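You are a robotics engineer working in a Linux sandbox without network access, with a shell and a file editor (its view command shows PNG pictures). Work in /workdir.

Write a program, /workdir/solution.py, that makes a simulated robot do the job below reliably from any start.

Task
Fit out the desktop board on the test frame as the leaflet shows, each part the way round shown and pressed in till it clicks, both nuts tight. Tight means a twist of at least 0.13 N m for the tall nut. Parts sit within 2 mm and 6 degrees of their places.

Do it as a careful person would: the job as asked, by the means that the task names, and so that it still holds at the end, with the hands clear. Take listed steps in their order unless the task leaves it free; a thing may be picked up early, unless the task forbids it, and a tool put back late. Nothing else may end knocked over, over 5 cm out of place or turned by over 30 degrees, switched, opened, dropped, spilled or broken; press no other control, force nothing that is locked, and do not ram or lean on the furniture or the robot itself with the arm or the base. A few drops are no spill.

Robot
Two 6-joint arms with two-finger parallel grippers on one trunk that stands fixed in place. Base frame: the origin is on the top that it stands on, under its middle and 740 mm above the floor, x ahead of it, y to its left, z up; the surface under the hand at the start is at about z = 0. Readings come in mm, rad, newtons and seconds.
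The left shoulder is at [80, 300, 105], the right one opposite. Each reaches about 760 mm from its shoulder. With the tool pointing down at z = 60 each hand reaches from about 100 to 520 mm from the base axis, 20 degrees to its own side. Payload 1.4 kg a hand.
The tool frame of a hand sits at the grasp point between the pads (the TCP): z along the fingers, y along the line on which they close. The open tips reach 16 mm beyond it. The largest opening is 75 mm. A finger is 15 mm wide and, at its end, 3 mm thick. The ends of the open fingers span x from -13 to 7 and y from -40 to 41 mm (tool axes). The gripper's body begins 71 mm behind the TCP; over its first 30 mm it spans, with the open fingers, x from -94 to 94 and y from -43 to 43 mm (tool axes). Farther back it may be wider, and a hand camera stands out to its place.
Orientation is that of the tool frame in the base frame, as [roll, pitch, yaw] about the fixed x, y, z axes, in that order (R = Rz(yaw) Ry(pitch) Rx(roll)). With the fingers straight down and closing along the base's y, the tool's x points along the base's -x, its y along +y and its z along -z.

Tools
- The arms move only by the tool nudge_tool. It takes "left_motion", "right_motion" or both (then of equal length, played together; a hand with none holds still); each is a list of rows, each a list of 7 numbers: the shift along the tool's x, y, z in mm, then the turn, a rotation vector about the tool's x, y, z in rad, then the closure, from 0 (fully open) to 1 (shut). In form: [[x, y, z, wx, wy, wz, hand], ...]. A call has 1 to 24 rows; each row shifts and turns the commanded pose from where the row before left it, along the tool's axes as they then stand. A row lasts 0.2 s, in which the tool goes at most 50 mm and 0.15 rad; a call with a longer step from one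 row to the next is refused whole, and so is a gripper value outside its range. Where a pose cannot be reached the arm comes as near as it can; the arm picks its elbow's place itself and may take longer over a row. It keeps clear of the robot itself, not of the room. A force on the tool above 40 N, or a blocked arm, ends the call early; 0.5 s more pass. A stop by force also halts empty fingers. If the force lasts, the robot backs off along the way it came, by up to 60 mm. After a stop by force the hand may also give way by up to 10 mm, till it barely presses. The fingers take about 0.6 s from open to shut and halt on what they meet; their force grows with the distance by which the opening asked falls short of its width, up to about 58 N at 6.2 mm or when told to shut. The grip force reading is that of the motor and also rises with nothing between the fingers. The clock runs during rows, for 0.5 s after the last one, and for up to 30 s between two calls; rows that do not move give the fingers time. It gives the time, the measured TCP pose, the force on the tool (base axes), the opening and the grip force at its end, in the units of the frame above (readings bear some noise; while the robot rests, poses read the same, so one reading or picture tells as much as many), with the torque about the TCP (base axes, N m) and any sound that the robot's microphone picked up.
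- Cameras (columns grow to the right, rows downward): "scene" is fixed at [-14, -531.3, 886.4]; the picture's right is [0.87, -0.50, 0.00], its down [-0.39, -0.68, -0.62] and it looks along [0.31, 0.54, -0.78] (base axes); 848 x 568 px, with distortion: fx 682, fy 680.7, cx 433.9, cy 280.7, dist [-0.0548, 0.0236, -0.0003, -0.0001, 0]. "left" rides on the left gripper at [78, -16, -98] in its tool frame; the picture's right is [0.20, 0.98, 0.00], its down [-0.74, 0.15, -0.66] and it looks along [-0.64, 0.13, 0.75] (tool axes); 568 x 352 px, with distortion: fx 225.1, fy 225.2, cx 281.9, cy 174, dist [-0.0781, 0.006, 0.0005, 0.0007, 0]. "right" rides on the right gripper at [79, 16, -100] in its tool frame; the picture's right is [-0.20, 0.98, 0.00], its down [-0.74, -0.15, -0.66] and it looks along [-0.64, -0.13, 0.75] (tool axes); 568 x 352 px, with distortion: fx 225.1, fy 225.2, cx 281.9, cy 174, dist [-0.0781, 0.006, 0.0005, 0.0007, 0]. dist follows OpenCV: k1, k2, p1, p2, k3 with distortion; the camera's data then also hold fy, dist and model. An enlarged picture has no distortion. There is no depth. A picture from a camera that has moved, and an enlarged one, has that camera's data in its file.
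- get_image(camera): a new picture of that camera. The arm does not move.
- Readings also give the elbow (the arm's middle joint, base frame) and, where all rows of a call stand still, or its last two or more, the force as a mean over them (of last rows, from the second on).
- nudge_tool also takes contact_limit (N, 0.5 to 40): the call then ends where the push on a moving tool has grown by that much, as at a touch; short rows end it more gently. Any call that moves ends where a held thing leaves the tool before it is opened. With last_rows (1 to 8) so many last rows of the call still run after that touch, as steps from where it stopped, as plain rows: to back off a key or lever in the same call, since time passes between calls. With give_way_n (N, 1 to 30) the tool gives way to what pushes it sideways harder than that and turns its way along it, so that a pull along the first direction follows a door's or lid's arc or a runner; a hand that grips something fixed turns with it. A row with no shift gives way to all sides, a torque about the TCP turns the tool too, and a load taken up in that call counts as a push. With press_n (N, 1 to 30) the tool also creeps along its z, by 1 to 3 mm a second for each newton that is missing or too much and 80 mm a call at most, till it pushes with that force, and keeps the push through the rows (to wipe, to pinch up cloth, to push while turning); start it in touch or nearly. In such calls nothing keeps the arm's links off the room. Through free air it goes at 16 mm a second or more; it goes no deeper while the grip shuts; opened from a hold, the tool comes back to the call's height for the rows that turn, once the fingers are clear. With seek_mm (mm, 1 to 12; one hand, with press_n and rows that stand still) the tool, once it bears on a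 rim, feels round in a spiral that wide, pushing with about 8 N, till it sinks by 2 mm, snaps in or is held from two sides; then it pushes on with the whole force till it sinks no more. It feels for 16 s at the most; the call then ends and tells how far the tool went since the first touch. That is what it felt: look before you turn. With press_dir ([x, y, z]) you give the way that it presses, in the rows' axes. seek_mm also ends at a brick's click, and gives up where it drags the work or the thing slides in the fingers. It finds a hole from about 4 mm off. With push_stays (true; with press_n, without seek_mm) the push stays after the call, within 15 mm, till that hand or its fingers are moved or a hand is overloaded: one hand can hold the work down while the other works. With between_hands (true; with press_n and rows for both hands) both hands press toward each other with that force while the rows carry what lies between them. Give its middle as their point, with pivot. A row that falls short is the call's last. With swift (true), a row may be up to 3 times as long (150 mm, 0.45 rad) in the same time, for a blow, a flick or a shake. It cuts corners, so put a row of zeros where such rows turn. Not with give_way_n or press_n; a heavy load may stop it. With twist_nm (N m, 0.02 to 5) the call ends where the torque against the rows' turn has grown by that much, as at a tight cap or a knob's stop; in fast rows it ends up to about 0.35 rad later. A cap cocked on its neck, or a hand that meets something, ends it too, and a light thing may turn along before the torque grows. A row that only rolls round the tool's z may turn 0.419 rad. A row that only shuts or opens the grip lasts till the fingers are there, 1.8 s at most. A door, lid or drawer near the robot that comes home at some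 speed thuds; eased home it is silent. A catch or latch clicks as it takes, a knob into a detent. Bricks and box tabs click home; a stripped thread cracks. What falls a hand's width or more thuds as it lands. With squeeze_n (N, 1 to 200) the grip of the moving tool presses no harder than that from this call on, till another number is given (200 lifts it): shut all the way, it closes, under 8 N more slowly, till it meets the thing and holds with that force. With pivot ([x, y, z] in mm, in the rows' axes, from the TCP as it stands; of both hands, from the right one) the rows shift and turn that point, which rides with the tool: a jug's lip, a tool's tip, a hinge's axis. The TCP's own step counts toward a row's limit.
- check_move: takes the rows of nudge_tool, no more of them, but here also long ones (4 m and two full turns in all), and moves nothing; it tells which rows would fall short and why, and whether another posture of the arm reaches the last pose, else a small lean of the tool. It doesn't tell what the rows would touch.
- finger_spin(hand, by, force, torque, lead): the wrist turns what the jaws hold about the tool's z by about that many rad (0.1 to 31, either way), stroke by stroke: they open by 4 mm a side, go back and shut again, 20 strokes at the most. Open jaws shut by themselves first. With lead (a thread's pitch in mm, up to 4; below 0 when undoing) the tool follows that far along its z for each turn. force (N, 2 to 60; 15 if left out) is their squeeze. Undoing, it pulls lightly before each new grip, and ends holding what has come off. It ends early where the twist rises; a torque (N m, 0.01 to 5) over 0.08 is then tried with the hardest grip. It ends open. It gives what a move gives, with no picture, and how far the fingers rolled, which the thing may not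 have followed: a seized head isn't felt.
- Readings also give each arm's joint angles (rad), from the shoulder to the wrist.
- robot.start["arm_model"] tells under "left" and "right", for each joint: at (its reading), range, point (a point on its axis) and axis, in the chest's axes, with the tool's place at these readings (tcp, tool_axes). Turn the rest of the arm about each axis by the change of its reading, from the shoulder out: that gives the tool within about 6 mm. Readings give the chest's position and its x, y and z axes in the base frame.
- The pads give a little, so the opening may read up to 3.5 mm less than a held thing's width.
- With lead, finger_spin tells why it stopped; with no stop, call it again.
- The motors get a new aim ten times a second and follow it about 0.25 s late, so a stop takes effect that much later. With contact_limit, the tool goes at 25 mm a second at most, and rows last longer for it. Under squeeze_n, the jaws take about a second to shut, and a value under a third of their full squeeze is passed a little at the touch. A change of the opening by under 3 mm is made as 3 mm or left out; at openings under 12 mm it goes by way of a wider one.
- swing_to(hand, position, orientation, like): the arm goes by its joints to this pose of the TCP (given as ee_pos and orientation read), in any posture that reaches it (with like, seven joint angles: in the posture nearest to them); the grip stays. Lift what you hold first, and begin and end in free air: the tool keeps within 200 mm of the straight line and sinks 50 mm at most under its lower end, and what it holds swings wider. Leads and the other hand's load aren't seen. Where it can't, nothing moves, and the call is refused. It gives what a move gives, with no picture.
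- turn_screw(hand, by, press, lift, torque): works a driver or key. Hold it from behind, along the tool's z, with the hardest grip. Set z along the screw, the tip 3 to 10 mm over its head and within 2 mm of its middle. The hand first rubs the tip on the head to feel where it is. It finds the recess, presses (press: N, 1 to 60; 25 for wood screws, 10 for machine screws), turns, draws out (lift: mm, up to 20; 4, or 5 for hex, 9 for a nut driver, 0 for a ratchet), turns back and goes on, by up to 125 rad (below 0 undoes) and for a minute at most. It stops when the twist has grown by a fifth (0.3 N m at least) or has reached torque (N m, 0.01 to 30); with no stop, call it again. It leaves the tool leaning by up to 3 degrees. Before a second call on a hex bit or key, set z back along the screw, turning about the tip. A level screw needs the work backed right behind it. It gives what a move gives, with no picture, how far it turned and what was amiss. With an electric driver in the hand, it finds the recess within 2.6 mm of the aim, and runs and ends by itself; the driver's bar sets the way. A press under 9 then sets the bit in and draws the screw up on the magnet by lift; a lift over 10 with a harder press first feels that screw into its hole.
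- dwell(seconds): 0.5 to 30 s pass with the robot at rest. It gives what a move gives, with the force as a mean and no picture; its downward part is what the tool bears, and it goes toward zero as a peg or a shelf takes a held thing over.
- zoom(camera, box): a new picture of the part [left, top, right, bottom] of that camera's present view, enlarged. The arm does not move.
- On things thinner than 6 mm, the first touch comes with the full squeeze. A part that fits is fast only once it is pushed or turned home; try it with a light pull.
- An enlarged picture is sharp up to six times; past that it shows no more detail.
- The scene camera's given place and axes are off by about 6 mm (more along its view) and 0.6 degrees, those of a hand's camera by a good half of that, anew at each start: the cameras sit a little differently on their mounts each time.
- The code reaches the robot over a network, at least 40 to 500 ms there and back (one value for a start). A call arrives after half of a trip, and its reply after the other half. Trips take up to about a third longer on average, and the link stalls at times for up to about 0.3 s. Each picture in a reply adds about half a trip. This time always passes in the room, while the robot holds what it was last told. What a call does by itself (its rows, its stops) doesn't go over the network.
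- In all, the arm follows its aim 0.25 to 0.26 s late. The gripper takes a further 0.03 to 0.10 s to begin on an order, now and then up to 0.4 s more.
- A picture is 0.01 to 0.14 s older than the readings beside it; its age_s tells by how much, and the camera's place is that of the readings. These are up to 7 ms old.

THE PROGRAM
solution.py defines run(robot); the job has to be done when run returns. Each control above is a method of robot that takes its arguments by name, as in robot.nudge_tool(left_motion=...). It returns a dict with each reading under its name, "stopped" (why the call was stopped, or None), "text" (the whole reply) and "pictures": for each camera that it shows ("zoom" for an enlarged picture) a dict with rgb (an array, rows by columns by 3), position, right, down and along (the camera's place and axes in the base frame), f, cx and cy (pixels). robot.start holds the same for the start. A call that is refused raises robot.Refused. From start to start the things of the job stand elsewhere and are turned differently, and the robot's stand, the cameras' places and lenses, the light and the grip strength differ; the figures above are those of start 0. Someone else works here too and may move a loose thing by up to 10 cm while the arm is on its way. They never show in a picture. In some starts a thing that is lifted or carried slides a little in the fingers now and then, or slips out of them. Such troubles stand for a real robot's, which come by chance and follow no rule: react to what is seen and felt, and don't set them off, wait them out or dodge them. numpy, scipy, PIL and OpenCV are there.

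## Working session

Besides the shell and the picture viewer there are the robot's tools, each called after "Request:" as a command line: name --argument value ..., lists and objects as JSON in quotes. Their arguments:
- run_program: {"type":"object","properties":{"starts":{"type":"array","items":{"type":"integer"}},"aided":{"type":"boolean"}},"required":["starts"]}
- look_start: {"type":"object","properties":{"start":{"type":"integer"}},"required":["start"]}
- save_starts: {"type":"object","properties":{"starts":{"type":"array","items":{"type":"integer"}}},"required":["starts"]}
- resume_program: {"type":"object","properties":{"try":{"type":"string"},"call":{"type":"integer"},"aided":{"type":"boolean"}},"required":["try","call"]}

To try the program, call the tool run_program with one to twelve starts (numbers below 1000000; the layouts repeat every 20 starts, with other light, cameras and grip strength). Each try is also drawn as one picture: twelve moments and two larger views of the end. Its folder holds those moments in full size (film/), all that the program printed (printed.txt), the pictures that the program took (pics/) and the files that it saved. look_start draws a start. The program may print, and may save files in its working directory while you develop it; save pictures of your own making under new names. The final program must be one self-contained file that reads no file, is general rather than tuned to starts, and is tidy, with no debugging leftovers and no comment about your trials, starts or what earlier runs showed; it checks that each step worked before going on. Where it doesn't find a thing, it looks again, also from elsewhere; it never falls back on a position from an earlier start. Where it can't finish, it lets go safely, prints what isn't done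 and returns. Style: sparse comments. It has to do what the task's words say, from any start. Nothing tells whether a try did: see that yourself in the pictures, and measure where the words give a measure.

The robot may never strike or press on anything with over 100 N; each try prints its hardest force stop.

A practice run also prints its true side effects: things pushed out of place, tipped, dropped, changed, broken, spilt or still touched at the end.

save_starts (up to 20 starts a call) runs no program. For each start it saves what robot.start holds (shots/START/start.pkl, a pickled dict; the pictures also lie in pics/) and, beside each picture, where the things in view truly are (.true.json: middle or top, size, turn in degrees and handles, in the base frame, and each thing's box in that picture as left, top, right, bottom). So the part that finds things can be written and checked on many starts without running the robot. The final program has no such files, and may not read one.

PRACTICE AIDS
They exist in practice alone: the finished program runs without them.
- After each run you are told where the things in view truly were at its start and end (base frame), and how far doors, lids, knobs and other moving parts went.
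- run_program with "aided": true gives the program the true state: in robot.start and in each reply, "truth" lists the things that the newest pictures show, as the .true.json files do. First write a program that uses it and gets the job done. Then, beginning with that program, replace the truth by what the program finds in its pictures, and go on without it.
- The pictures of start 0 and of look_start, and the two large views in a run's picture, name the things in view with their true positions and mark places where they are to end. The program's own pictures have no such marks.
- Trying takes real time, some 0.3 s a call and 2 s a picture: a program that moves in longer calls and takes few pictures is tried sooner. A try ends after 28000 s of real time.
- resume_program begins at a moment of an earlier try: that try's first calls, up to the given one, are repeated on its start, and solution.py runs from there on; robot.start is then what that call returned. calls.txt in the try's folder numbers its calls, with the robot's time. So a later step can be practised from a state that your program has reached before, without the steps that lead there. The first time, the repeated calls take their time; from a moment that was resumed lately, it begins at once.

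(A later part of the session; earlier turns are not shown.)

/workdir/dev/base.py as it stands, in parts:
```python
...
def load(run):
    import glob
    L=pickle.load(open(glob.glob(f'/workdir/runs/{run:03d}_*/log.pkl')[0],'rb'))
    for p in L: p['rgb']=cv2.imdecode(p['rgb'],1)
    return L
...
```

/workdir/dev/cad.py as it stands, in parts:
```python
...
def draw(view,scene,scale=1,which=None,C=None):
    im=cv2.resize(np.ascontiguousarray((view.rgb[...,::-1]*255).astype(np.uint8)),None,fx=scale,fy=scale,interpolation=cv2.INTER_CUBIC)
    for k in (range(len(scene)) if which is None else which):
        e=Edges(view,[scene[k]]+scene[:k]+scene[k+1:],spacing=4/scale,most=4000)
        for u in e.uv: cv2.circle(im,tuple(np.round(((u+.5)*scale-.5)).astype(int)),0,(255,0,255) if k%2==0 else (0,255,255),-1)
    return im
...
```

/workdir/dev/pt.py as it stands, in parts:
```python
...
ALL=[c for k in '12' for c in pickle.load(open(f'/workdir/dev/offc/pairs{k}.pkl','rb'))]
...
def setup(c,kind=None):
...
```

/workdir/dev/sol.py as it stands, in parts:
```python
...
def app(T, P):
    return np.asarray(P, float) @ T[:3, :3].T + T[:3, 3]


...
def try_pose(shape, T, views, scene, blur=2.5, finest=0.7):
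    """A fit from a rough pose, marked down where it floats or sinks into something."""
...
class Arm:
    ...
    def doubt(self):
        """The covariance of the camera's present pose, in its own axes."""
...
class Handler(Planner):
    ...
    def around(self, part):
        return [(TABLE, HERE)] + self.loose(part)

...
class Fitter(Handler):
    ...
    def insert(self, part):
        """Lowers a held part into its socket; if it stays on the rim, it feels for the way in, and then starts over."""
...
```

View /tmp/a.png

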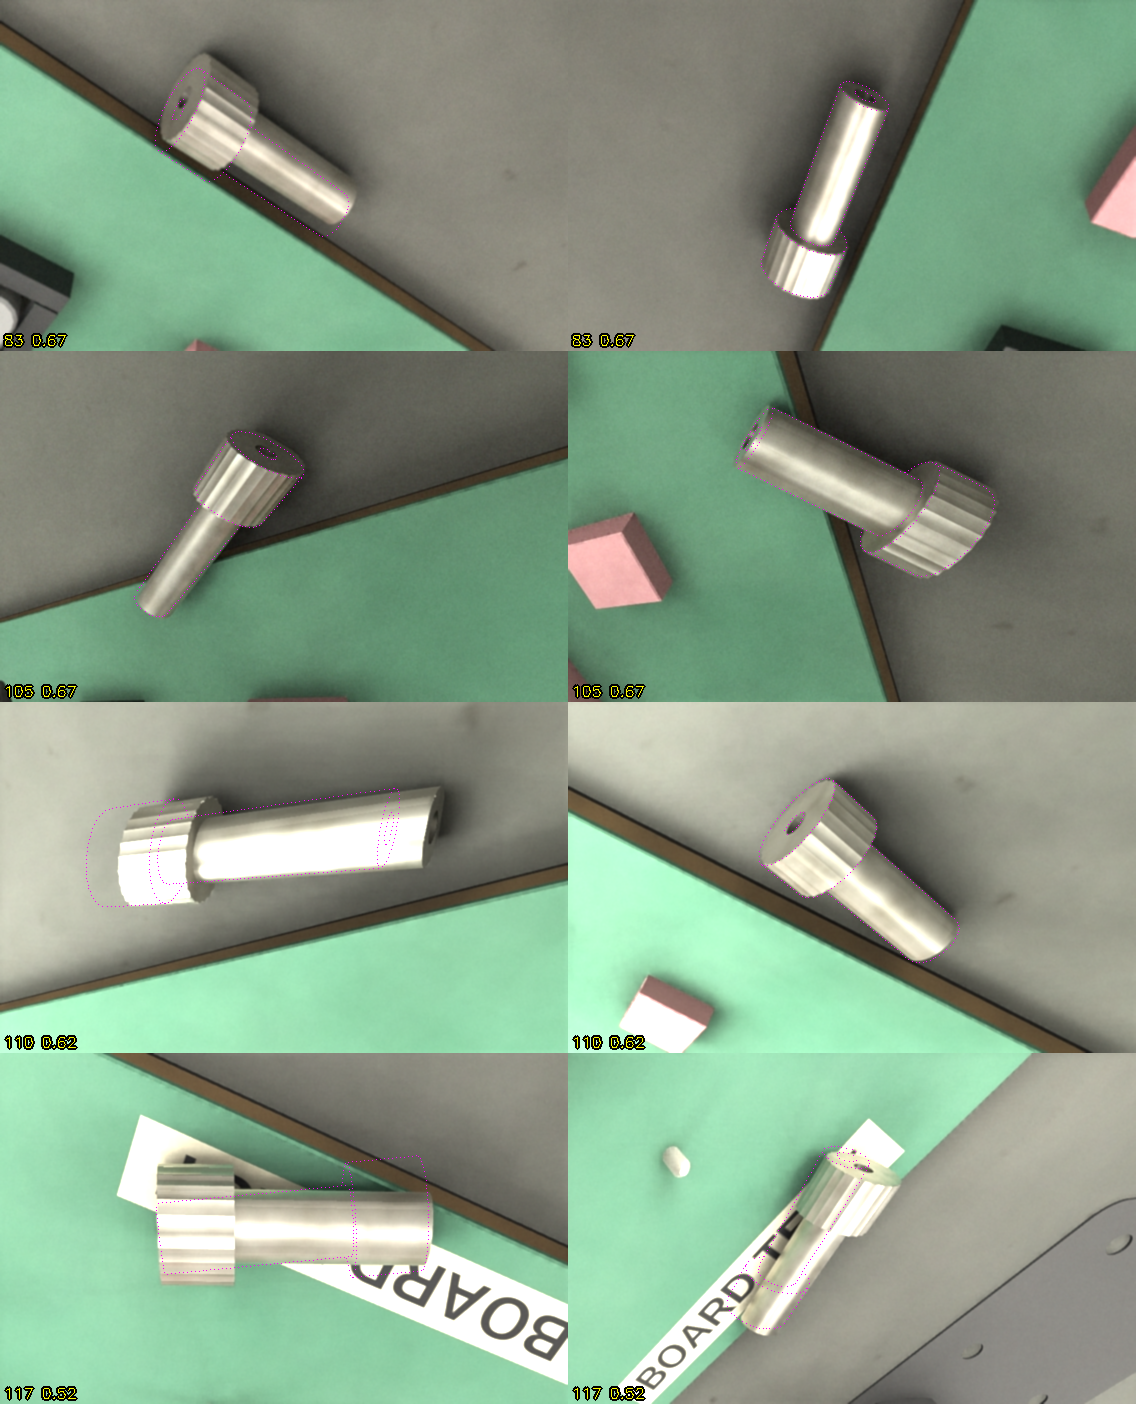

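```bash
cd /workdir; cat src/g_rig.py src/h_survey.py
```

```text
# ---------------------------------------------------------------- moving and looking

SAFE_Z, MARGIN = 50.0, 10.0
PARKED = np.array([-0.45, 0.05, 1.25, 1.45, PI / 2, 0])


class Trouble(Exception):
    """A step did not work."""


def straight(A, B, stride, turn=0.12):
    n = int(np.max(gap(A, B) / np.array([stride, turn]))) + 1
    return [blend(A, B, (k + 1) / n) for k in range(n)]


def outlooks():
    """Ways from a target to the camera, and camera turns that show it clear of the fingers, ahead or to a side."""
    k = np.arange(150)
    height, around = 1 - 0.85 * k / len(k), 2.4 * k
    ways = np.c_[np.sqrt(1 - height ** 2) * np.cos(around), np.sqrt(1 - height ** 2) * np.sin(around), height]
    local = np.array([rz(roll) @ swing((aside, -0.42, 1), EZ) for aside in (0, -0.6, 0.6)
                      for roll in np.arange(14) * PI / 7])
    return np.repeat(ways, len(local), 0), np.concatenate([swing(EZ, -way) @ local for way in ways])


WAYS, OUTLOOKS = outlooks()


class Rig:
    """The robot's controls, with collision-checked moves."""

    def __init__(self, robot):
        self.robot, self.things, self.chance = robot, [], np.random.default_rng(0)
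        self.left, self.right = self.arms = Arm("left", robot.start), Arm("right", robot.start)
        self.left.other, self.right.other = self.right, self.left
        self.current = None

    def call(self, control, **arguments):
        try:
            reply = getattr(self.robot, control)(**arguments)
        except self.robot.Refused as refusal:
            raise Trouble(f"{control} was refused: {refusal}") from refusal
        if "left_ee_pos" in reply:
            for arm in self.arms:
                arm.take(reply)
        for sound in re.findall("snap|click|pop", str(reply.get("heard"))):
            if self.current:
                self.current.clicks = 0 if sound == "pop" else self.current.clicks + 1
        for arm in self.arms:
            gone = arm.name + "_motion" in arguments and "left the tool" in str(reply.get("stopped"))
            if arm.load and arm.closure == 1 and (gone or arm.opening < arm.load.grip.empty):
                part = self.release(arm)
                part.lost = not part.planted
                raise Trouble(f"the {part.name} has slipped out of the fingers")
        for distance, turn in re.findall(r"short by ([\d.]+) mm and ([\d.]+) rad", reply.get("text", "")):
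            if float(distance) > 1.5 or float(turn) > 0.015:
                raise Trouble("an arm cannot go on")
        return reply

    @staticmethod
    def release(arm):
        part = arm.load
        part.T, part.holder, arm.load = part.T if part.planted else part.now, None, None
        return part

    def loose(self, *but):
        return [(t.shape, t.T) for t in self.things if t.T is not None and not (t.holder or t.lost or t in but)]

    def scene(self, *but):
        """What the arms keep clear of; the backdrop gives way a little to a part that lies at its foot."""
        part = self.current
        give = np.clip(part.outline(part.T)[:, 0].max() + 12 - BACKDROP.low[0], 0, 25) if part and part.T is not None else 0
        return [(FIXTURES, HERE), (TABLE, HERE), (BACKDROP, shift(give * EX)), (STAND, self.left.base)] + self.loose(*but)

    @staticmethod
    def posture(arm, q=None):
        return Posture(arm, arm.q if q is None else q, arm.opening, arm.load and (arm.load.shape, inv(arm.load.grip.G)))

    def play(self, arm, path, **options):
        """Moves through joint readings, one row each."""
        poses = [arm.reading]
        for T in chain(arm.side, np.array(path))[-1]:
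            poses += straight(poses[-1], T, 49, 0.148)
        rows = [[*map(float, twist(inv(A) @ B)), arm.closure] for A, B in zip(poses, poses[1:])]
        for i in range(0, len(rows), 24):
            reply = self.call("nudge_tool", **{arm.name + "_motion": rows[i:i + 24]}, **options)
            if reply["stopped"]:
                if options:
                    break
                raise Trouble(f"the {arm.name} arm was {reply['stopped']}")
        return reply

    def follow(self, arm, poses, **options):
        path = arm.joints(np.array(poses))
        if not np.all((path > JOINT_LOW) & (path < JOINT_HIGH)):
            raise Trouble(f"the {arm.name} arm cannot go straight there")
        return self.play(arm, path, **options)

    def line(self, arm, T, stride=25.0, **options):
        return self.follow(arm, straight(arm.tool, T, stride), **options)

    def descend(self, arm, T):
        """Comes down on T from above, so that the joints' friction leaves the same lag each time."""
        top = shift(0, 0, 8) @ T
        return self.follow(arm, [*straight(arm.tool, top, 6), top, *straight(top, T, 1.5)])

    def press(self, arm, force, rows, sway=0 * EX, **options):
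        """Creeps straight down till the hand pushes with a force, and sways by up to two steps; the push stays."""
        lower = chain(arm.side, arm.joints(shift(0, 0, -5) @ arm.tool))[-1]
        steps = np.outer(np.resize([1, 1, -1, -1, -1, -1, 1, 1], rows), sway @ arm.tool[:3, :3]).tolist()
        return self.call("nudge_tool", **{arm.name + "_motion": [[*s, 0, 0, 0, arm.closure] for s in steps]}, press_n=force,
                         press_dir=unit(app(inv(arm.reading), lower[:3, 3])).tolist(), **options)

    def jaws(self, arm, opening, **options):
        arm.closure = float(np.clip(1 - opening / OPEN, 0, 1))
        return self.call("nudge_tool", **{arm.name + "_motion": [[0, 0, 0, 0, 0, 0, arm.closure]]}, **options)

    @staticmethod
    def divide(arm, corners, stride, turn):
        """Joint readings along a way through corners, in steps of at most stride mm and turn rad."""
        fine = np.vstack([np.linspace(a, b, 40) for a, b in zip(corners, corners[1:])])
        T = chain(arm.side, fine)[-1]
        D = inv(T[:-1]) @ T[1:]
        steps = np.maximum(np.linalg.norm(D[:, :3, 3], axis=1) / stride,
                           Rotation.from_matrix(D[:, :3, :3]).magnitude() / turn)
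        along = np.r_[0, np.cumsum(steps)]
        marks = np.linspace(0, along[-1], int(along[-1]) + 2)
        return np.array([np.interp(marks, along, q) for q in fine.T]).T

    def passable(self, arm, goal):
        """A test of postures on a way to the readings goal: the farther from its ends, the more room they need."""
        scene, other, ends = self.scene(), self.posture(arm.other), np.array([arm.q, goal])
        shunned = np.reshape(arm.shunned, (-1, 6))
        berths = np.minimum(0.7 * cdist(ends, shunned).min(0), 0.25)

        def survey(q):
            posture = self.posture(arm, q)
            return posture.tool, np.array([min(posture.room(scene, MARGIN), posture.apart(other, MARGIN)),
                                           posture.cloud[:, 2].min(), leeway(q).min()])

        def test(q):
            if leeway(q).min() < -0.1 or np.any(np.linalg.norm(shunned - q, axis=1) < berths):
                return False
            tool, rooms = survey(q)
            needs = [at_end - [2, 6, 0.02] + np.max(gap(tool, T) / np.array([10, 0.08])) * np.array([0.6, 3.5, 0.01])
                     for T, at_end in surveys]
            return np.all(rooms >= np.min([*needs, [MARGIN, SAFE_Z, 0.04]], 0))

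        surveys = [survey(q) for q in ends]
        return test

    @staticmethod
    def low_ways(arm, goal):
        """Simple ways to the readings goal, first those that carry a load lowest."""
        t = np.linspace(0, 1, 7)[:, None]
        T = arm.tool_at(arm.q + t * (goal - arm.q))
        ways, own = [(T[:, 2, 3].max() - 15, [arm.q, goal])], T[:, :3, 3]
        line = own[0] + t * (own[-1] - own[0])
        for arch, track in itertools.product((0, 20, 45, 75), (line, np.c_[own[:, :2], line[:, 2]])):
            P = track + arch * (4 * t * (1 - t)) ** 0.5 * EZ
            corners = arm.joints(pose(T[:, :3, :3], P)[1:-1])
            if np.all(np.isfinite(corners)):
                ways.append((P[:, 2].max() + 0.1 * arch, [arm.q, *corners, goal]))
        return [corners for _, corners in sorted(ways, key=lambda way: way[0])]

    def route(self, arm, goal):
        """Corners of a free way to the readings goal, or None. Two trees of ways grow from its ends till they meet."""
        test, trees, middle = self.passable(arm, goal), ([[arm.q]], [[goal]]), (arm.q + goal) / 2

        def free(a, b):
            path = self.divide(arm, [a, b], 10, 0.08)
            return all(test(path[k]) for k in sorted(range(1, len(path) - 1), key=lambda k: -(k & -k)))

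        def vias():
            for by in 40, 80, 140:
                yield from (arm.joints(shift(0, 0, by) @ arm.tool_at(q)) for q in (middle, goal, arm.q))
                yield from (arm.joints(arm.tool_at(q) @ shift(0, 0, -by)) for q in (goal, arm.q))
            for k in range(500):
                node = trees[k % 2][self.chance.integers(len(trees[k % 2]))][-1]
                centre = node + self.chance.uniform(0, 1) ** 2 * ((middle, PARKED, middle)[k % 3] - node)
                yield centre + self.chance.normal(0, self.chance.uniform(0.05, 0.45), 6)

        def link(tree, via):
            ways = sorted(tree[1:], key=lambda way: norm(way[-1] - via))[:2]
            way = next((way for way in [tree[0], *ways] if free(way[-1], via)), None)
            if way:
                tree.append(way + [via])
            return way

        for corners in self.low_ways(arm, goal) if arm.load else [[arm.q, goal]]:
            if all(map(test, corners[1:-1])) and all(map(free, corners, corners[1:])):
                return corners
        ceiling = max(arm.tool_at(q)[2, 3] for q in (arm.q, goal)) + 45 if arm.load else np.inf
        for tried, via in enumerate(vias()):
            if np.all(np.isfinite(via)) and arm.tool_at(via)[2, 3] < ceiling + tried and test(via):
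                there, back = (link(tree, via) for tree in trees)
                if there and back:
                    corners = there + [via] + back[::-1]
                    for k in range(len(corners) - 2, 0, -1):
                        if free(corners[k - 1], corners[k + 1]):
                            del corners[k]
                    return corners
        return None

    def travel(self, arm, goal, corners=None):
        """Takes an arm to the readings goal; if it is held up, it backs off and shuns that place."""
        if not np.all(np.isfinite(goal)):
            raise Trouble(f"the {arm.name} arm cannot reach there")
        corners = corners or self.route(arm, goal)
        if not corners:
            arm.shunned.append(goal)
            raise Trouble(f"no free way for the {arm.name} arm")
        path, arm.fix = self.divide(arm, corners, 45, 0.14), HERE
        try:
            self.play(arm, path[1:])
        except Trouble:
            arm.shunned += [arm.q, goal]
            if reached := np.linalg.norm(path - arm.q, axis=1).argmin():
                self.play(arm, path[reached - 1::-1][:3])
            raise

    def park(self, arm):
        """Takes an arm out of the other one's way."""
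        if np.max(abs(PARKED - arm.q)[:3]) > 0.15:
            self.travel(arm, PARKED)

    def visit(self, arm, points, distances, cost, but=(), later=None):
        """Takes the camera to the best viewpoint with a free way, also clear of the other arm's later readings."""
        others = [self.posture(arm.other, q) for q in (later, None)]
        for _ in range(4):
            goal = self.viewpoint(arm, points, distances, cost, but, others)
            if corners := self.route(arm, goal):
                return self.travel(arm, goal, corners)
            arm.shunned += [goal] * 2
        raise Trouble(f"the {arm.name} camera finds no way to look")

    def viewpoint(self, arm, points, distances, cost, but, others):
        """Readings from which the camera sees the points, by least cost(directions to the camera, readings)."""
        centre = (points.min(0) + points.max(0)) / 2
        C = np.concatenate([pose(OUTLOOKS, centre + d * WAYS) for d in distances])
        q, ways = arm.joints(C @ inv(arm.eye)), np.tile(WAYS, (len(distances), 1))
        total = arm.strain(q) + cost(ways, q) + 0.15 * np.max(abs(q - arm.q), 1) + 2 * np.sum(ways * C[:, :3, 2], 1)
        total += np.repeat(0.25 * np.arange(len(distances)), len(OUTLOOKS))
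        scene, other, best = self.scene(), others[0], (np.inf, None)
        cover, unseen = self.loose(*but) + [(FIXTURES, HERE)] + other.shapes[:1], {}
        order = np.argsort(np.nan_to_num(total, nan=np.inf, posinf=np.inf))[:min(np.isfinite(total).sum(), 4000)]
        for k in order[self.roughly_free(arm, q[order], other)][:700]:
            if total[k] >= best[0]:
                break
            place = tuple(C[k, :3, 3])
            if place not in unseen:
                unseen[place] = 3 * self.hidden(C[k], points, cover, other.balls)
            if total[k] + unseen[place] < best[0]:
                posture = self.posture(arm, q[k])
                if (posture.cloud[:, 2].min() > 25 and posture.room(scene, 18) >= 18
                        and all(posture.apart(other, 18) >= 18 for other in others)):
                    best = total[k] + unseen[place], k
        if best[1] is None:
            raise Trouble(f"the {arm.name} camera finds no place to look from")
        return q[best[1]]

    @staticmethod
    def roughly_free(arm, q, other):
        """A quick test of many postures against the bench and the other arm."""
        tools, cloud = arm.tool_at(q), hand_cloud(arm.side, arm.opening)
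        corners = cloud[np.unique(np.argmax(cloud @ Rotation.random(60, 0).apply(EZ).T, 0))]
        corners = corners @ np.swapaxes(tools[:, :3, :3], 1, 2) + tools[:, None, :3, 3]
        free, hand, links = corners[..., 2].min(1) > 25, cKDTree(other.cloud), cKDTree(other.balls)
        for P, size in (corners, 0), (arm.balls(q)[:, 6:], Posture.LINK + 5):
            for tree, least in (hand, size + 23), (links, size + Posture.LINK + 23):
                free &= tree.query(P, distance_upper_bound=least)[0].min(1) >= least
        return free

    @staticmethod
    def hidden(C, points, cover, balls=((0, 0, -1e4),)):
        """The share of the points that a camera at C cannot see."""
        camera, P = Camera(C, 225.0), app(inv(C), points)
        behind = camera.cast(camera.pixels(P), cover)[0] < P[:, 2] - 2
        B = app(inv(C), balls)
        t = np.clip(P @ B.T / np.sum(P * P, 1, keepdims=True), 0, 1)
        return np.mean(behind | (np.linalg.norm(t[..., None] * P[:, None] - B, axis=-1).min(1) < Posture.LINK))

    def snap(self, arm, box=None, stand=None):
        """A picture from the arm's camera, of the box if given."""
        if box is None:
            picture = self.call("get_image", camera=arm.name)["pictures"][arm.name]
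        else:
            picture = self.call("zoom", camera=arm.name, box=[int(round(b)) for b in box])["pictures"]["zoom"]
        view = View(picture, arm.tool @ arm.eye, arm.gain)
        view.arm, view.stand = arm, stand or view.stand
        view.own = [(hand_model(arm.side, round(2 * arm.opening) / 2, True), inv(arm.eye))]
        view.others = [(hand_model(arm.other.side, round(arm.other.opening)), arm.other.tool)]
        return view

    def shoot(self, arm, points, spare=8.0, stand=None):
        """A picture enlarged on the points, with spare mm around them."""
        lens, P = arm.lens, app(inv(arm.tool @ arm.eye), points)
        P[:, 2] = np.maximum(P[:, 2], 0.6 * np.hypot(P[:, 0], P[:, 1]))
        K = np.array([[lens["f"], 0, lens["cx"]], [0, lens["f"], lens["cy"]], [0, 0, 1]])
        size = np.array(lens["rgb"].shape[1::-1], float)
        uv = cv2.projectPoints(P, np.zeros(3), np.zeros(3), K, np.array(lens["dist"], float))[0][:, 0]
        pad = spare * lens["f"] / P[:, 2].mean()
        low, high = np.clip(uv.min(0) - pad, 0, size), np.clip(uv.max(0) + pad, 0, size)
        half = size / 2 * np.clip(np.max((high - low) / size), 1 / 6, 0.95)
        centre = np.clip((low + high) / 2, half, size - half)
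        return self.snap(arm, [*(centre - half), *(centre + half)], stand)


# ---------------------------------------------------------------- calibration and survey

# Targets on an arm's own side: x, y, distance, the way to the camera, and the wrist's roll.
BOARD_LOOKS = ((0, 10, 250, (-0.3, 0.3, 1), -1.3), (0, 0, 220, (-0.9, 0.2, 1), -0.2), (0, 10, 230, (0, 0.9, 1), 1.3))
AREA_LOOKS = ((-140, 80, 270, (0, 0, 1), 0.8), (30, 220, 260, (0, 0, 1), 0.8), (20, 390, 260, (0, 0, 1), 0.8),
              (-130, 410, 250, (0, 0.2, 1), 1.2), (-130, 240, 250, (0.1, 0, 1), -1.2), (-20, 300, 280, (0, 0, 1), -1.2))


class Surveyor(Rig):
    """Learns the arms' errors from pictures of the fingers and the board."""

    def look_down(self, arm, x, y, distance, way, roll):
        way, target = unit(np.array(way) * [1, -arm.side, 1]), np.array([[x, -arm.side * y, 10]])
        self.visit(arm, target, [distance, distance - 45],
                   lambda ways, q: 8 * (1 - ways @ way) + 0.5 * abs(q[:, 5] - roll))
        return target

    def fit_mount(self, arm):
        """Finds the camera's true place on the hand from the fingers' outlines."""
        spread, views, found = np.array([4, 4, 7, 0.006, 0.006, 0.006]), [], []
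        for opening in 30, OPEN:
            self.jaws(arm, opening)
            views.append(self.snap(arm, [154, 110, 414, 271]))
        behind = (TABLE, pose(rx(PI), (0, 0, 200)))
        for depth in -1.3, 0, 1.3:
            x = np.array([0, 0, depth, 0, 0, 0])
            for blur in stages(4, 0.2):
                for view in views:
                    view.C = arm.stated_mount @ step(spread * x)
                edges = [Edges(view, [(view.own[0][0], HERE), behind], 4) for view in views]
                edges = [e.search(2.5 * blur * e.scale) for e in edges]
                x = solve(edges, lambda x: [inv(arm.stated_mount @ step(spread * x))] * len(edges), x, [blur] * 4)[0]
            mount = arm.stated_mount @ step(spread * x)
            found.append((share([e.match(inv(mount)) for e in edges]), depth, mount))
        quality, _, mount = max(found)
        if quality > 0.6:
            arm.mount = mount
        return quality > 0.6

    def register(self, arm, view):
        """Fits a view to the fixtures and lets the arm learn from it."""
        start, doubt, found = view.C, arm.doubt(), []
        edges = Edges(view, [(FIXTURES, HERE)] + self.loose() + view.hidden_by())
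        slid = edges.slide(22 * edges.scale)[::-1] * [1, -1] / view.f
        for turn in (0, 0), slid, (0.04, 0), (-0.04, 0), (0, 0.04), (0, -0.04):
            blur = float(np.sqrt(np.trace(doubt[:3, :3]) + 250 ** 2 * np.trace(doubt[3:, 3:])))
            view.C = start @ pose(rmat([*turn, 0]))
            found.append((*fit_camera(view, 3 * np.linalg.cholesky(doubt), min(0.7 * blur, 8), self.loose()), view.C))
            if found[-1][0] > 0.66:
                break
            doubt = doubt + np.diag(np.repeat([3, 0.01], 3) ** 2)
        quality, covariance, C = max(found, key=lambda f: f[0])
        if quality > 0.56:
            arm.learn(C, covariance)
        view.C = view.rough = C if quality > 0.56 else start
        return quality > 0.56

    def meet_board(self, arm):
        """The first sight of the board, and of the arm's own fingers."""
        for way in (-0.25, 0.1, 1), (-0.2, 0.4, 1), (-0.6, 0.3, 1), (-0.3, -0.1, 1), (0, 0.7, 1):
            self.look_down(arm, 0, 0, 380, way, 0)
            view = self.snap(arm)
            green = view.rgb[greenness(view.rgb) > 0.1]
            if len(green) > 2000:
                arm.gain *= np.float32(np.array(MAT) / np.median(green, 0))
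            if arm.mount is arm.stated_mount and not self.fit_mount(arm):
                continue
            view = self.snap(arm)
            mat = find_mat(view)
            arm.rough_base = inv(mat) @ arm.rough_base
            view.C = arm.tool @ arm.eye
            if norm(mat[:3, 3]) < 45 and self.register(arm, view):
                return
        raise Trouble("the board is not to be seen")

    def follow_board(self):
        """Moves the world frame along with the board, if that has been pushed from its place."""
        arm = min(self.arms, key=lambda arm: bool(arm.load))
        self.park(arm.other)
        self.look_down(arm, 0, 0, 380, (-0.25, 0.1, 1), 0)
        view = self.snap(arm)
        view.C = inv(find_mat(view)) @ view.C
        quality = fit_camera(view, np.diag(np.repeat([6, 0.02], 3)), 6, self.loose())[0]
        move = view.C @ inv(arm.tool @ arm.eye)
        move = pose(rz(rvec(move)[2]), move[:3, 3] * [1, 1, 0])
        if quality > 0.56 and np.any(gap(move, HERE) > np.array([4, 0.025])):
            for arm in self.arms:
                arm.rough_base = move @ arm.rough_base
                arm.sightings = [(q, move @ C, white) for q, C, white in arm.sightings]

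    def survey(self, arm, looks):
        views = []
        for look in looks:
            with suppress(Trouble):
                views.append(self.shoot(arm, self.look_down(arm, *look), 125))
                self.register(arm, views[-1])
        return views

    def calibrate(self):
        views = []
        self.park(self.right)
        for arm in self.arms:
            self.meet_board(arm)
            if not arm.other.sightings:
                arm.other.rough_base = arm.base
            views += self.survey(arm, BOARD_LOOKS + AREA_LOOKS)
            self.park(arm)
        return views
```

```bash
cd /workdir; cat src/f_arm.py; sed -n 1,140p src/a_geom.py
```

```text
# ---------------------------------------------------------------- arms

JOINT_LOW = np.array([-2.58, -1.535, 0.035, -1.535, 0.035, -2.059])
JOINT_HIGH = np.array([3.019, 2.059, 3.054, 1.535, 3.106, 2.059])
UPPER, FORE, BEND, WRIST, TCP = 264.0, np.hypot(60, 245), np.arctan2(60, 245), 74.0, np.array([44, 0, 166.35])
OPEN = 75.0
# Spreads of the arm's errors: joint offsets, base pose, camera mount, and the sag of four joints.
ERROR_SPREAD = np.r_[[0.025] * 5, 0.04, 20, 20, 4, 0.008, 0.012, 0.05, [0.5] * 3, [0.004] * 3, 8e-4, 12e-4, 4e-3, 5e-3]
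SAG = np.array([10e-4, 18e-4, 7e-3, 12e-3])


def chain(side, q):
    """Shoulder, elbow, the two wrist joints and the tool's pose, in the base frame."""
    R = rz(side * q[..., 0])
    shoulder = np.array([60, -300 * side, 105]) + 20 * R[..., 0]
    elbow = shoulder + UPPER * (R @ ry(q[..., 1]))[..., 2]
    wrist = elbow + FORE * (R @ ry(q[..., 1] + q[..., 2] - BEND))[..., 2]
    R = R @ ry(q[..., 1] + q[..., 2] + q[..., 3])
    flange = wrist + WRIST * R[..., 2]
    R = R @ rx(side * (q[..., 4] - PI / 2)) @ rz(side * q[..., 5])
    return shoulder, elbow, wrist, flange, pose(R, flange + R @ TCP)


def inverse(side, T):
    """The joint angles for tool poses in the base frame; NaN where they are too far."""
    R = T[..., :3, :3]
    w = T[..., :3, 3] - R @ TCP - [60, -300 * side, 105]
    yaw = np.arctan2(w[..., 1], w[..., 0])
    R = rz(-yaw) @ R
    pitch = np.arctan2(R[..., 0, 2], R[..., 2, 2]) % (2 * PI)
    R = ry(-pitch) @ R
    r, z = np.hypot(w[..., 0], w[..., 1]) - 20 - WRIST * np.sin(pitch), w[..., 2] - WRIST * np.cos(pitch)
    k = (r * r + z * z - UPPER ** 2 - FORE ** 2) / (2 * UPPER * FORE)
    bend = np.arccos(np.where(abs(k) < 1, k, np.nan))
    lift = np.arctan2(r, z) - np.arctan2(FORE * np.sin(bend), UPPER + FORE * np.cos(bend))
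    return np.stack([side * yaw, lift, bend + BEND, pitch - lift - bend - BEND,
                     PI / 2 + side * np.arctan2(-R[..., 1, 2], R[..., 2, 2]),
                     side * np.arctan2(-R[..., 0, 1], R[..., 0, 0])], -1)


def gravity(q):
    """The weight's rough torque on joints two to five, in N m."""
    pitch, lean = q[..., 1] + q[..., 2] + q[..., 3], q[..., 4] - PI / 2
    wrist = (0.9 + 0.64 * np.cos(lean)) * np.sin(pitch)
    elbow = wrist + 4.8 * np.sin(q[..., 1] + q[..., 2] - BEND)
    return np.stack([elbow + 7.9 * np.sin(q[..., 1]), elbow, wrist, 0.64 * np.sin(lean) * np.cos(pitch)], -1)


def link_balls(side, q):
    """Centres of balls that cover the links from the shoulder to the wrist, in the base frame."""
    shoulder, elbow, wrist, flange, _ = chain(side, q)
    knee = elbow + rz(side * q[..., 0]) @ ry(q[..., 1] + q[..., 2]) @ [-60, 0, 30]
    motor = rz(side * q[..., 0]) @ ry(q[..., 1] + q[..., 2] + q[..., 3]) @ [-62, 0, 0]
    return np.stack([*np.linspace(shoulder, elbow, 7), *np.linspace(knee, wrist, 7), (wrist + flange + motor) / 2,
                     flange, flange + motor], -2)


def leeway(q):
    """How far the joints are from their ends, and the arm from being stretched or from folding over its shoulder."""
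    room, pitch = np.minimum(q - JOINT_LOW, JOINT_HIGH - q), np.cumsum(q[..., 1:4], -1) - [0, BEND, 0]
    room[..., 0] = np.minimum(room[..., 0], np.sin(pitch) @ [UPPER, FORE, WRIST] / 150)
    room[..., 2] = np.minimum(room[..., 2], (q[..., 2] - BEND - 0.3) / 2)
    room[..., 4] -= 0.25
    return room


def camera_pose(picture):
    u, _, v = np.linalg.svd(np.column_stack([picture["right"], picture["down"], picture["along"]]))
    return pose(u @ v, picture["position"])


class Arm:
    """One arm: its readings, what its camera has taught about their errors, and a fix for the place it is at."""
    fix = HERE

    def __init__(self, name, start):
        self.name, self.side = name, 1 if name == "right" else -1
        self.take(start)
        self.lens = start["pictures"][name]
        self.mount = self.stated_mount = inv(self.reading) @ camera_pose(self.lens)
        self.rough_base = shift(-330, 0, TABLE_Z)
        self.errors, self.sightings, self.shunned = np.zeros(len(ERROR_SPREAD)), [], []
        self.gain = np.ones(3, np.float32)
        self.closure = 0.0
        self.load = self.other = None

    def take(self, reply):
        self.reading = pose(Rotation.from_euler("xyz", reply[self.name + "_orientation"]).as_matrix(),
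                            reply[self.name + "_ee_pos"])
        fine, coarse = inverse(self.side, self.reading), np.delete(np.array(reply[self.name + "_joint angles"], float), 2)
        self.q = fine if np.all(abs(fine - coarse) < 0.1) else coarse
        self.opening = max(float(reply[self.name + "_opening"]), 0.0)
        self.force = np.array(reply.get(self.name + "_mean force", reply[self.name + "_force"]), float)

    def droop(self, q):
        return self.errors[:6] + np.insert((SAG + self.errors[18:]) * gravity(q), [0, 4], 0, -1)

    @property
    def base(self):
        return self.fix @ self.rough_base @ step(self.errors[6:12])

    @property
    def eye(self):
        """The camera in the tool frame."""
        return self.mount @ step(self.errors[12:18])

    @property
    def tool(self):
        return self.tool_at(self.q)

    def tool_at(self, q):
        return self.base @ chain(self.side, q + self.droop(q))[-1]

    def joints(self, T):
        """The readings at which the tool truly stands at T."""
        q = inverse(self.side, inv(self.base) @ T)
        return q - self.droop(q - self.droop(q))

    def balls(self, q):
        return app(self.base, link_balls(self.side, q + self.droop(q)))

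    def strain(self, q, margin=0.04):
        """How awkward postures are, or how like those that gave trouble; infinite where they are out of range."""
        room = leeway(q)
        cost = np.sum(np.maximum(0, 1 - room / 0.3) ** 2 + 4 * np.maximum(0, 1 - room / 0.15) ** 2, -1)
        cost += sum(1.5 * np.exp(-np.sum((q - other) ** 2, -1) / 0.4) for other in self.shunned)
        return np.where(np.all(room > margin, -1), cost, np.inf)

    def learn(self, C, covariance):
        """Refits the errors with one more measured camera pose."""
        self.sightings.append((self.q, C, np.linalg.inv(np.linalg.cholesky(covariance + np.diag(POSE_NOISE ** 2)))))
        Q, seen, white = map(np.array, zip(*self.sightings))

        def misfit(x):
            self.errors = x * ERROR_SPREAD
            D = inv(seen) @ self.tool_at(Q) @ self.eye
            miss = np.c_[D[:, :3, 3], Rotation.from_matrix(D[:, :3, :3]).as_rotvec()]
            miss = (white @ miss[..., None])[..., 0]
            return np.r_[(miss / (1 + np.sum(miss ** 2, 1, keepdims=True) / 20) ** 0.25).ravel(), x]

        return misfit(least_squares(misfit, self.errors / ERROR_SPREAD, max_nfev=30).x)

    def doubt(self):
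        """The covariance of the camera's present pose, in its own axes."""
        best, Q = self.errors, np.array([self.q] + [s[0] for s in self.sightings])
        back, slopes = inv(self.tool_at(Q) @ self.eye), []
        for change in np.diag(ERROR_SPREAD):
            self.errors = best + 1e-3 * change
            D = back @ self.tool_at(Q) @ self.eye
            slopes.append(np.c_[D[:, :3, 3], D[:, 2, 1], D[:, 0, 2], D[:, 1, 0]] / 1e-3)
        self.errors, J = best, np.stack(slopes, -1)
        H = np.eye(len(best)) + sum((s[2] @ j).T @ (s[2] @ j) for s, j in zip(self.sightings, J[1:]))
        return J[0] @ np.linalg.solve(H, J[0].T) + np.diag(POSE_NOISE ** 2)


class Posture:
    """The room that an arm takes at readings q; a load is a shape and its pose in the tool frame.

    The robot keeps clear of itself by its readings, so the arm is also followed as it is read.
    """
    LINK = 42.0
    RADII = LINK + np.repeat([0, 30, 0], [6, 4, 7])

    def __init__(self, arm, q, opening, load=None):
        self.tool, self.balls = arm.tool_at(q), arm.balls(q)
        self.shapes, cloud = [(hand_model(arm.side, round(opening)), self.tool)], hand_cloud(arm.side, opening)
        if load:
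            self.shapes.append((load[0], self.tool @ load[1]))
            cloud = np.vstack([cloud, app(load[1], load[0].cloud(4))])
        self.cloud = app(self.tool, cloud)
        self.true = self.cloud[::3], self.balls
        self.as_read = app(chain(arm.side, q)[-1], cloud[::3]), link_balls(arm.side, q)
        self.berths = self.LINK + np.where((cloud[::3, 2:] > -90) & (cloud[::3, 2:] < -45), 15, 7)

    def from_itself(self, reach):
        cloud, balls = self.as_read
        return min(np.min(cdist(cloud, balls[:12]) - self.berths), STAND.distance(cloud, reach))

    def from_scene(self, scene, reach):
        return min(clearance(self.cloud, scene, reach), clearance(self.balls[8:], scene, reach + self.LINK) - self.LINK)

    def room(self, scene, reach):
        return min(self.from_itself(reach), self.from_scene(scene, reach))

    def links_apart(self, other):
        return min(min(np.min(cdist(balls, others) - self.RADII - self.RADII[:, None]),
                       np.min(cdist(cloud, others) - self.RADII), np.min(cdist(points, balls) - self.RADII))
                   for (cloud, balls), (points, others) in ((self.true, other.true), (self.as_read, other.as_read))) - 10

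    def apart(self, other, reach):
        return min(self.links_apart(other), clearance(self.cloud, other.shapes, reach))
"""Fits out the desktop board: model-based vision, self-calibration, planned grips and felt presses."""
import itertools
import re
from contextlib import suppress
from functools import lru_cache

import cv2
import numpy as np
from scipy.linalg import block_diag
from scipy.optimize import least_squares
from scipy.spatial import cKDTree
from scipy.spatial.distance import cdist
from scipy.spatial.transform import Rotation

PI = np.pi
EX, EY, EZ = np.eye(3)


# ---------------------------------------------------------------- geometry

def spin(axis, a):
    """The turns by angles a about a main axis."""
    a, (i, j) = np.asarray(a, float), ((1, 2), (2, 0), (0, 1))[axis]
    R = np.zeros(a.shape + (3, 3))
    R[..., axis, axis] = 1
    R[..., i, i] = R[..., j, j] = np.cos(a)
    R[..., j, i] = np.sin(a)
    R[..., i, j] = -R[..., j, i]
    return R


def rx(a):
    return spin(0, a)


def ry(a):
    return spin(1, a)


def rz(a):
    return spin(2, a)


def pose(R, p=(0, 0, 0)):
    T = np.zeros(np.broadcast_shapes(np.shape(R)[:-2], np.shape(p)[:-1]) + (4, 4))
    T[..., :3, :3], T[..., :3, 3], T[..., 3, 3] = R, p, 1
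    return T


def shift(*p):
    return pose(np.eye(3), p[0] if len(p) == 1 else p)


def inv(T):
    R = np.swapaxes(T[..., :3, :3], -1, -2)
    return pose(R, -(R @ T[..., :3, 3:])[..., 0])


def app(T, P):
    return np.asarray(P, float) @ T[:3, :3].T + T[:3, 3]


def rmat(v):
    return cv2.Rodrigues(np.array(v, float))[0]


def rvec(R):
    s = np.array([R[2, 1] - R[1, 2], R[0, 2] - R[2, 0], R[1, 0] - R[0, 1]]) / 2
    c, n = (R[0, 0] + R[1, 1] + R[2, 2] - 1) / 2, np.linalg.norm(s)
    if c < -0.9:
        return Rotation.from_matrix(R[:3, :3]).as_rotvec()
    return s * np.arctan2(n, c) / n if n > 1e-12 else s


def step(x):
    return pose(rmat(x[3:6]), x[:3])


def twist(T):
    return np.r_[T[:3, 3], rvec(T)]


def rigid(T):
    """A pose freed of rounding errors."""
    return step(twist(T))


def norm(v):
    return float(np.linalg.norm(v))


def unit(v):
    return np.asarray(v, float) / max(norm(v), 1e-12)


def angle(a, b):
    return float(np.arccos(np.clip(unit(a) @ unit(b), -1, 1)))


def swing(a, b):
    """The shortest turn that takes direction a to b."""
    axis = np.cross(a, b)
    if norm(axis) < 1e-9:
        axis = np.cross(a, EX if abs(unit(a)[0]) < 0.9 else EY)
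    return rmat(unit(axis) * angle(a, b))


def turned(T, R, about):
    """Pose T turned by R (outer axes) about an outer point."""
    return pose(R, about - R @ about) @ T


def gap(A, B):
    return norm(A[:3, 3] - B[:3, 3]), norm(rvec(inv(A) @ B))


def blend(A, B, t):
    return pose(A[:3, :3] @ rmat(t * rvec(inv(A) @ B)), A[:3, 3] + t * (B[:3, 3] - A[:3, 3]))


def widen(spread, move, turn):
    """The spread of a pose (a root of its covariance), with more doubt added."""
    return np.linalg.cholesky(spread @ spread.T + np.diag(np.repeat([move, turn], 3) ** 2))


# ---------------------------------------------------------------- solids

def loft(low, high, colour, top=None, round_=False, faint=False):
    """A convex solid between two polygons. Faint solids hide things but give no edges."""
    return [(np.array(low, float), np.array(high, float), colour, top or colour, round_, faint)]


def prism(outline, a0, a1, colour, axis=2, **style):
    return loft(np.insert(np.array(outline, float), axis, a0, 1), np.insert(np.array(outline, float), axis, a1, 1),
                colour, **style)


def block(x0, x1, y0, y1, z0, z1, colour, **style):
    return prism([(x0, y0), (x1, y0), (x1, y1), (x0, y1)], z0, z1, colour, **style)
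```

```bash
cd /workdir; cat > /tmp/p4.py <<'E'
import sys; sys.path.insert(0,'/workdir/dev'); sys.path.insert(0,'/tmp')
from p2 import *
out=pickle.load(open('/tmp/false.pkl','rb'))[:8]
ims=[]
for t,n,e,col,T,X in out:
    c=[c for c in ALL if c['k'] is None and c['run'][-3:]=='110' and c['pair'][0]==n][0]
    r,p,V,X=setup(c,Nut); f=try_pose(p.shape,T,V,r.around(p),0.5,0.3)
    print(n,round(t,2),round(f.trust,2),np.round(app(T,p.shape.centre)),np.round(np.sqrt(np.diag(V[1].arm.doubt())),3))
    for v,C in zip(V,f.cameras):
        v.C=C; im=draw(v,[(p.shape,f.T)],1,text=f"{n} {t:.2f}"); ims.append(cv2.resize(im,None,fx=.6,fy=.6,interpolation=cv2.INTER_AREA))
rows=[np.hstack(ims[i:i+4]) for i in range(0,len(ims),4)]
cv2.imwrite('/tmp/a.png',np.vstack(rows))
E
python3 /tmp/p4.py
```

```text
1096 0.78 0.76 [-45. 280. -27.] [0.63 0.61 0.59 0.   0.   0.  ]
1376 0.73 0.76 [ 78.  60. -18.] [0.77 0.64 0.6  0.   0.   0.  ]
461 0.65 0.7 [-77.  69. -17.] [0.6  0.61 0.59 0.   0.   0.  ]
937 0.65 0.62 [176. 344.  -7.] [0.58 0.61 0.91 0.   0.   0.  ]
1352 0.56 0.58 [ 26. -96.  16.] [0.56 0.66 0.6  0.   0.   0.  ]
945 0.55 0.54 [178. 223. -27.] [0.53 0.73 0.61 0.   0.   0.  ]
893 0.54 0.48 [178. 345. -14.] [0.53 0.79 0.68 0.   0.   0.  ]
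1302 0.54 0.54 [-92. -70.  -2.] [0.63 0.51 0.59 0.   0.   0.  ]
```

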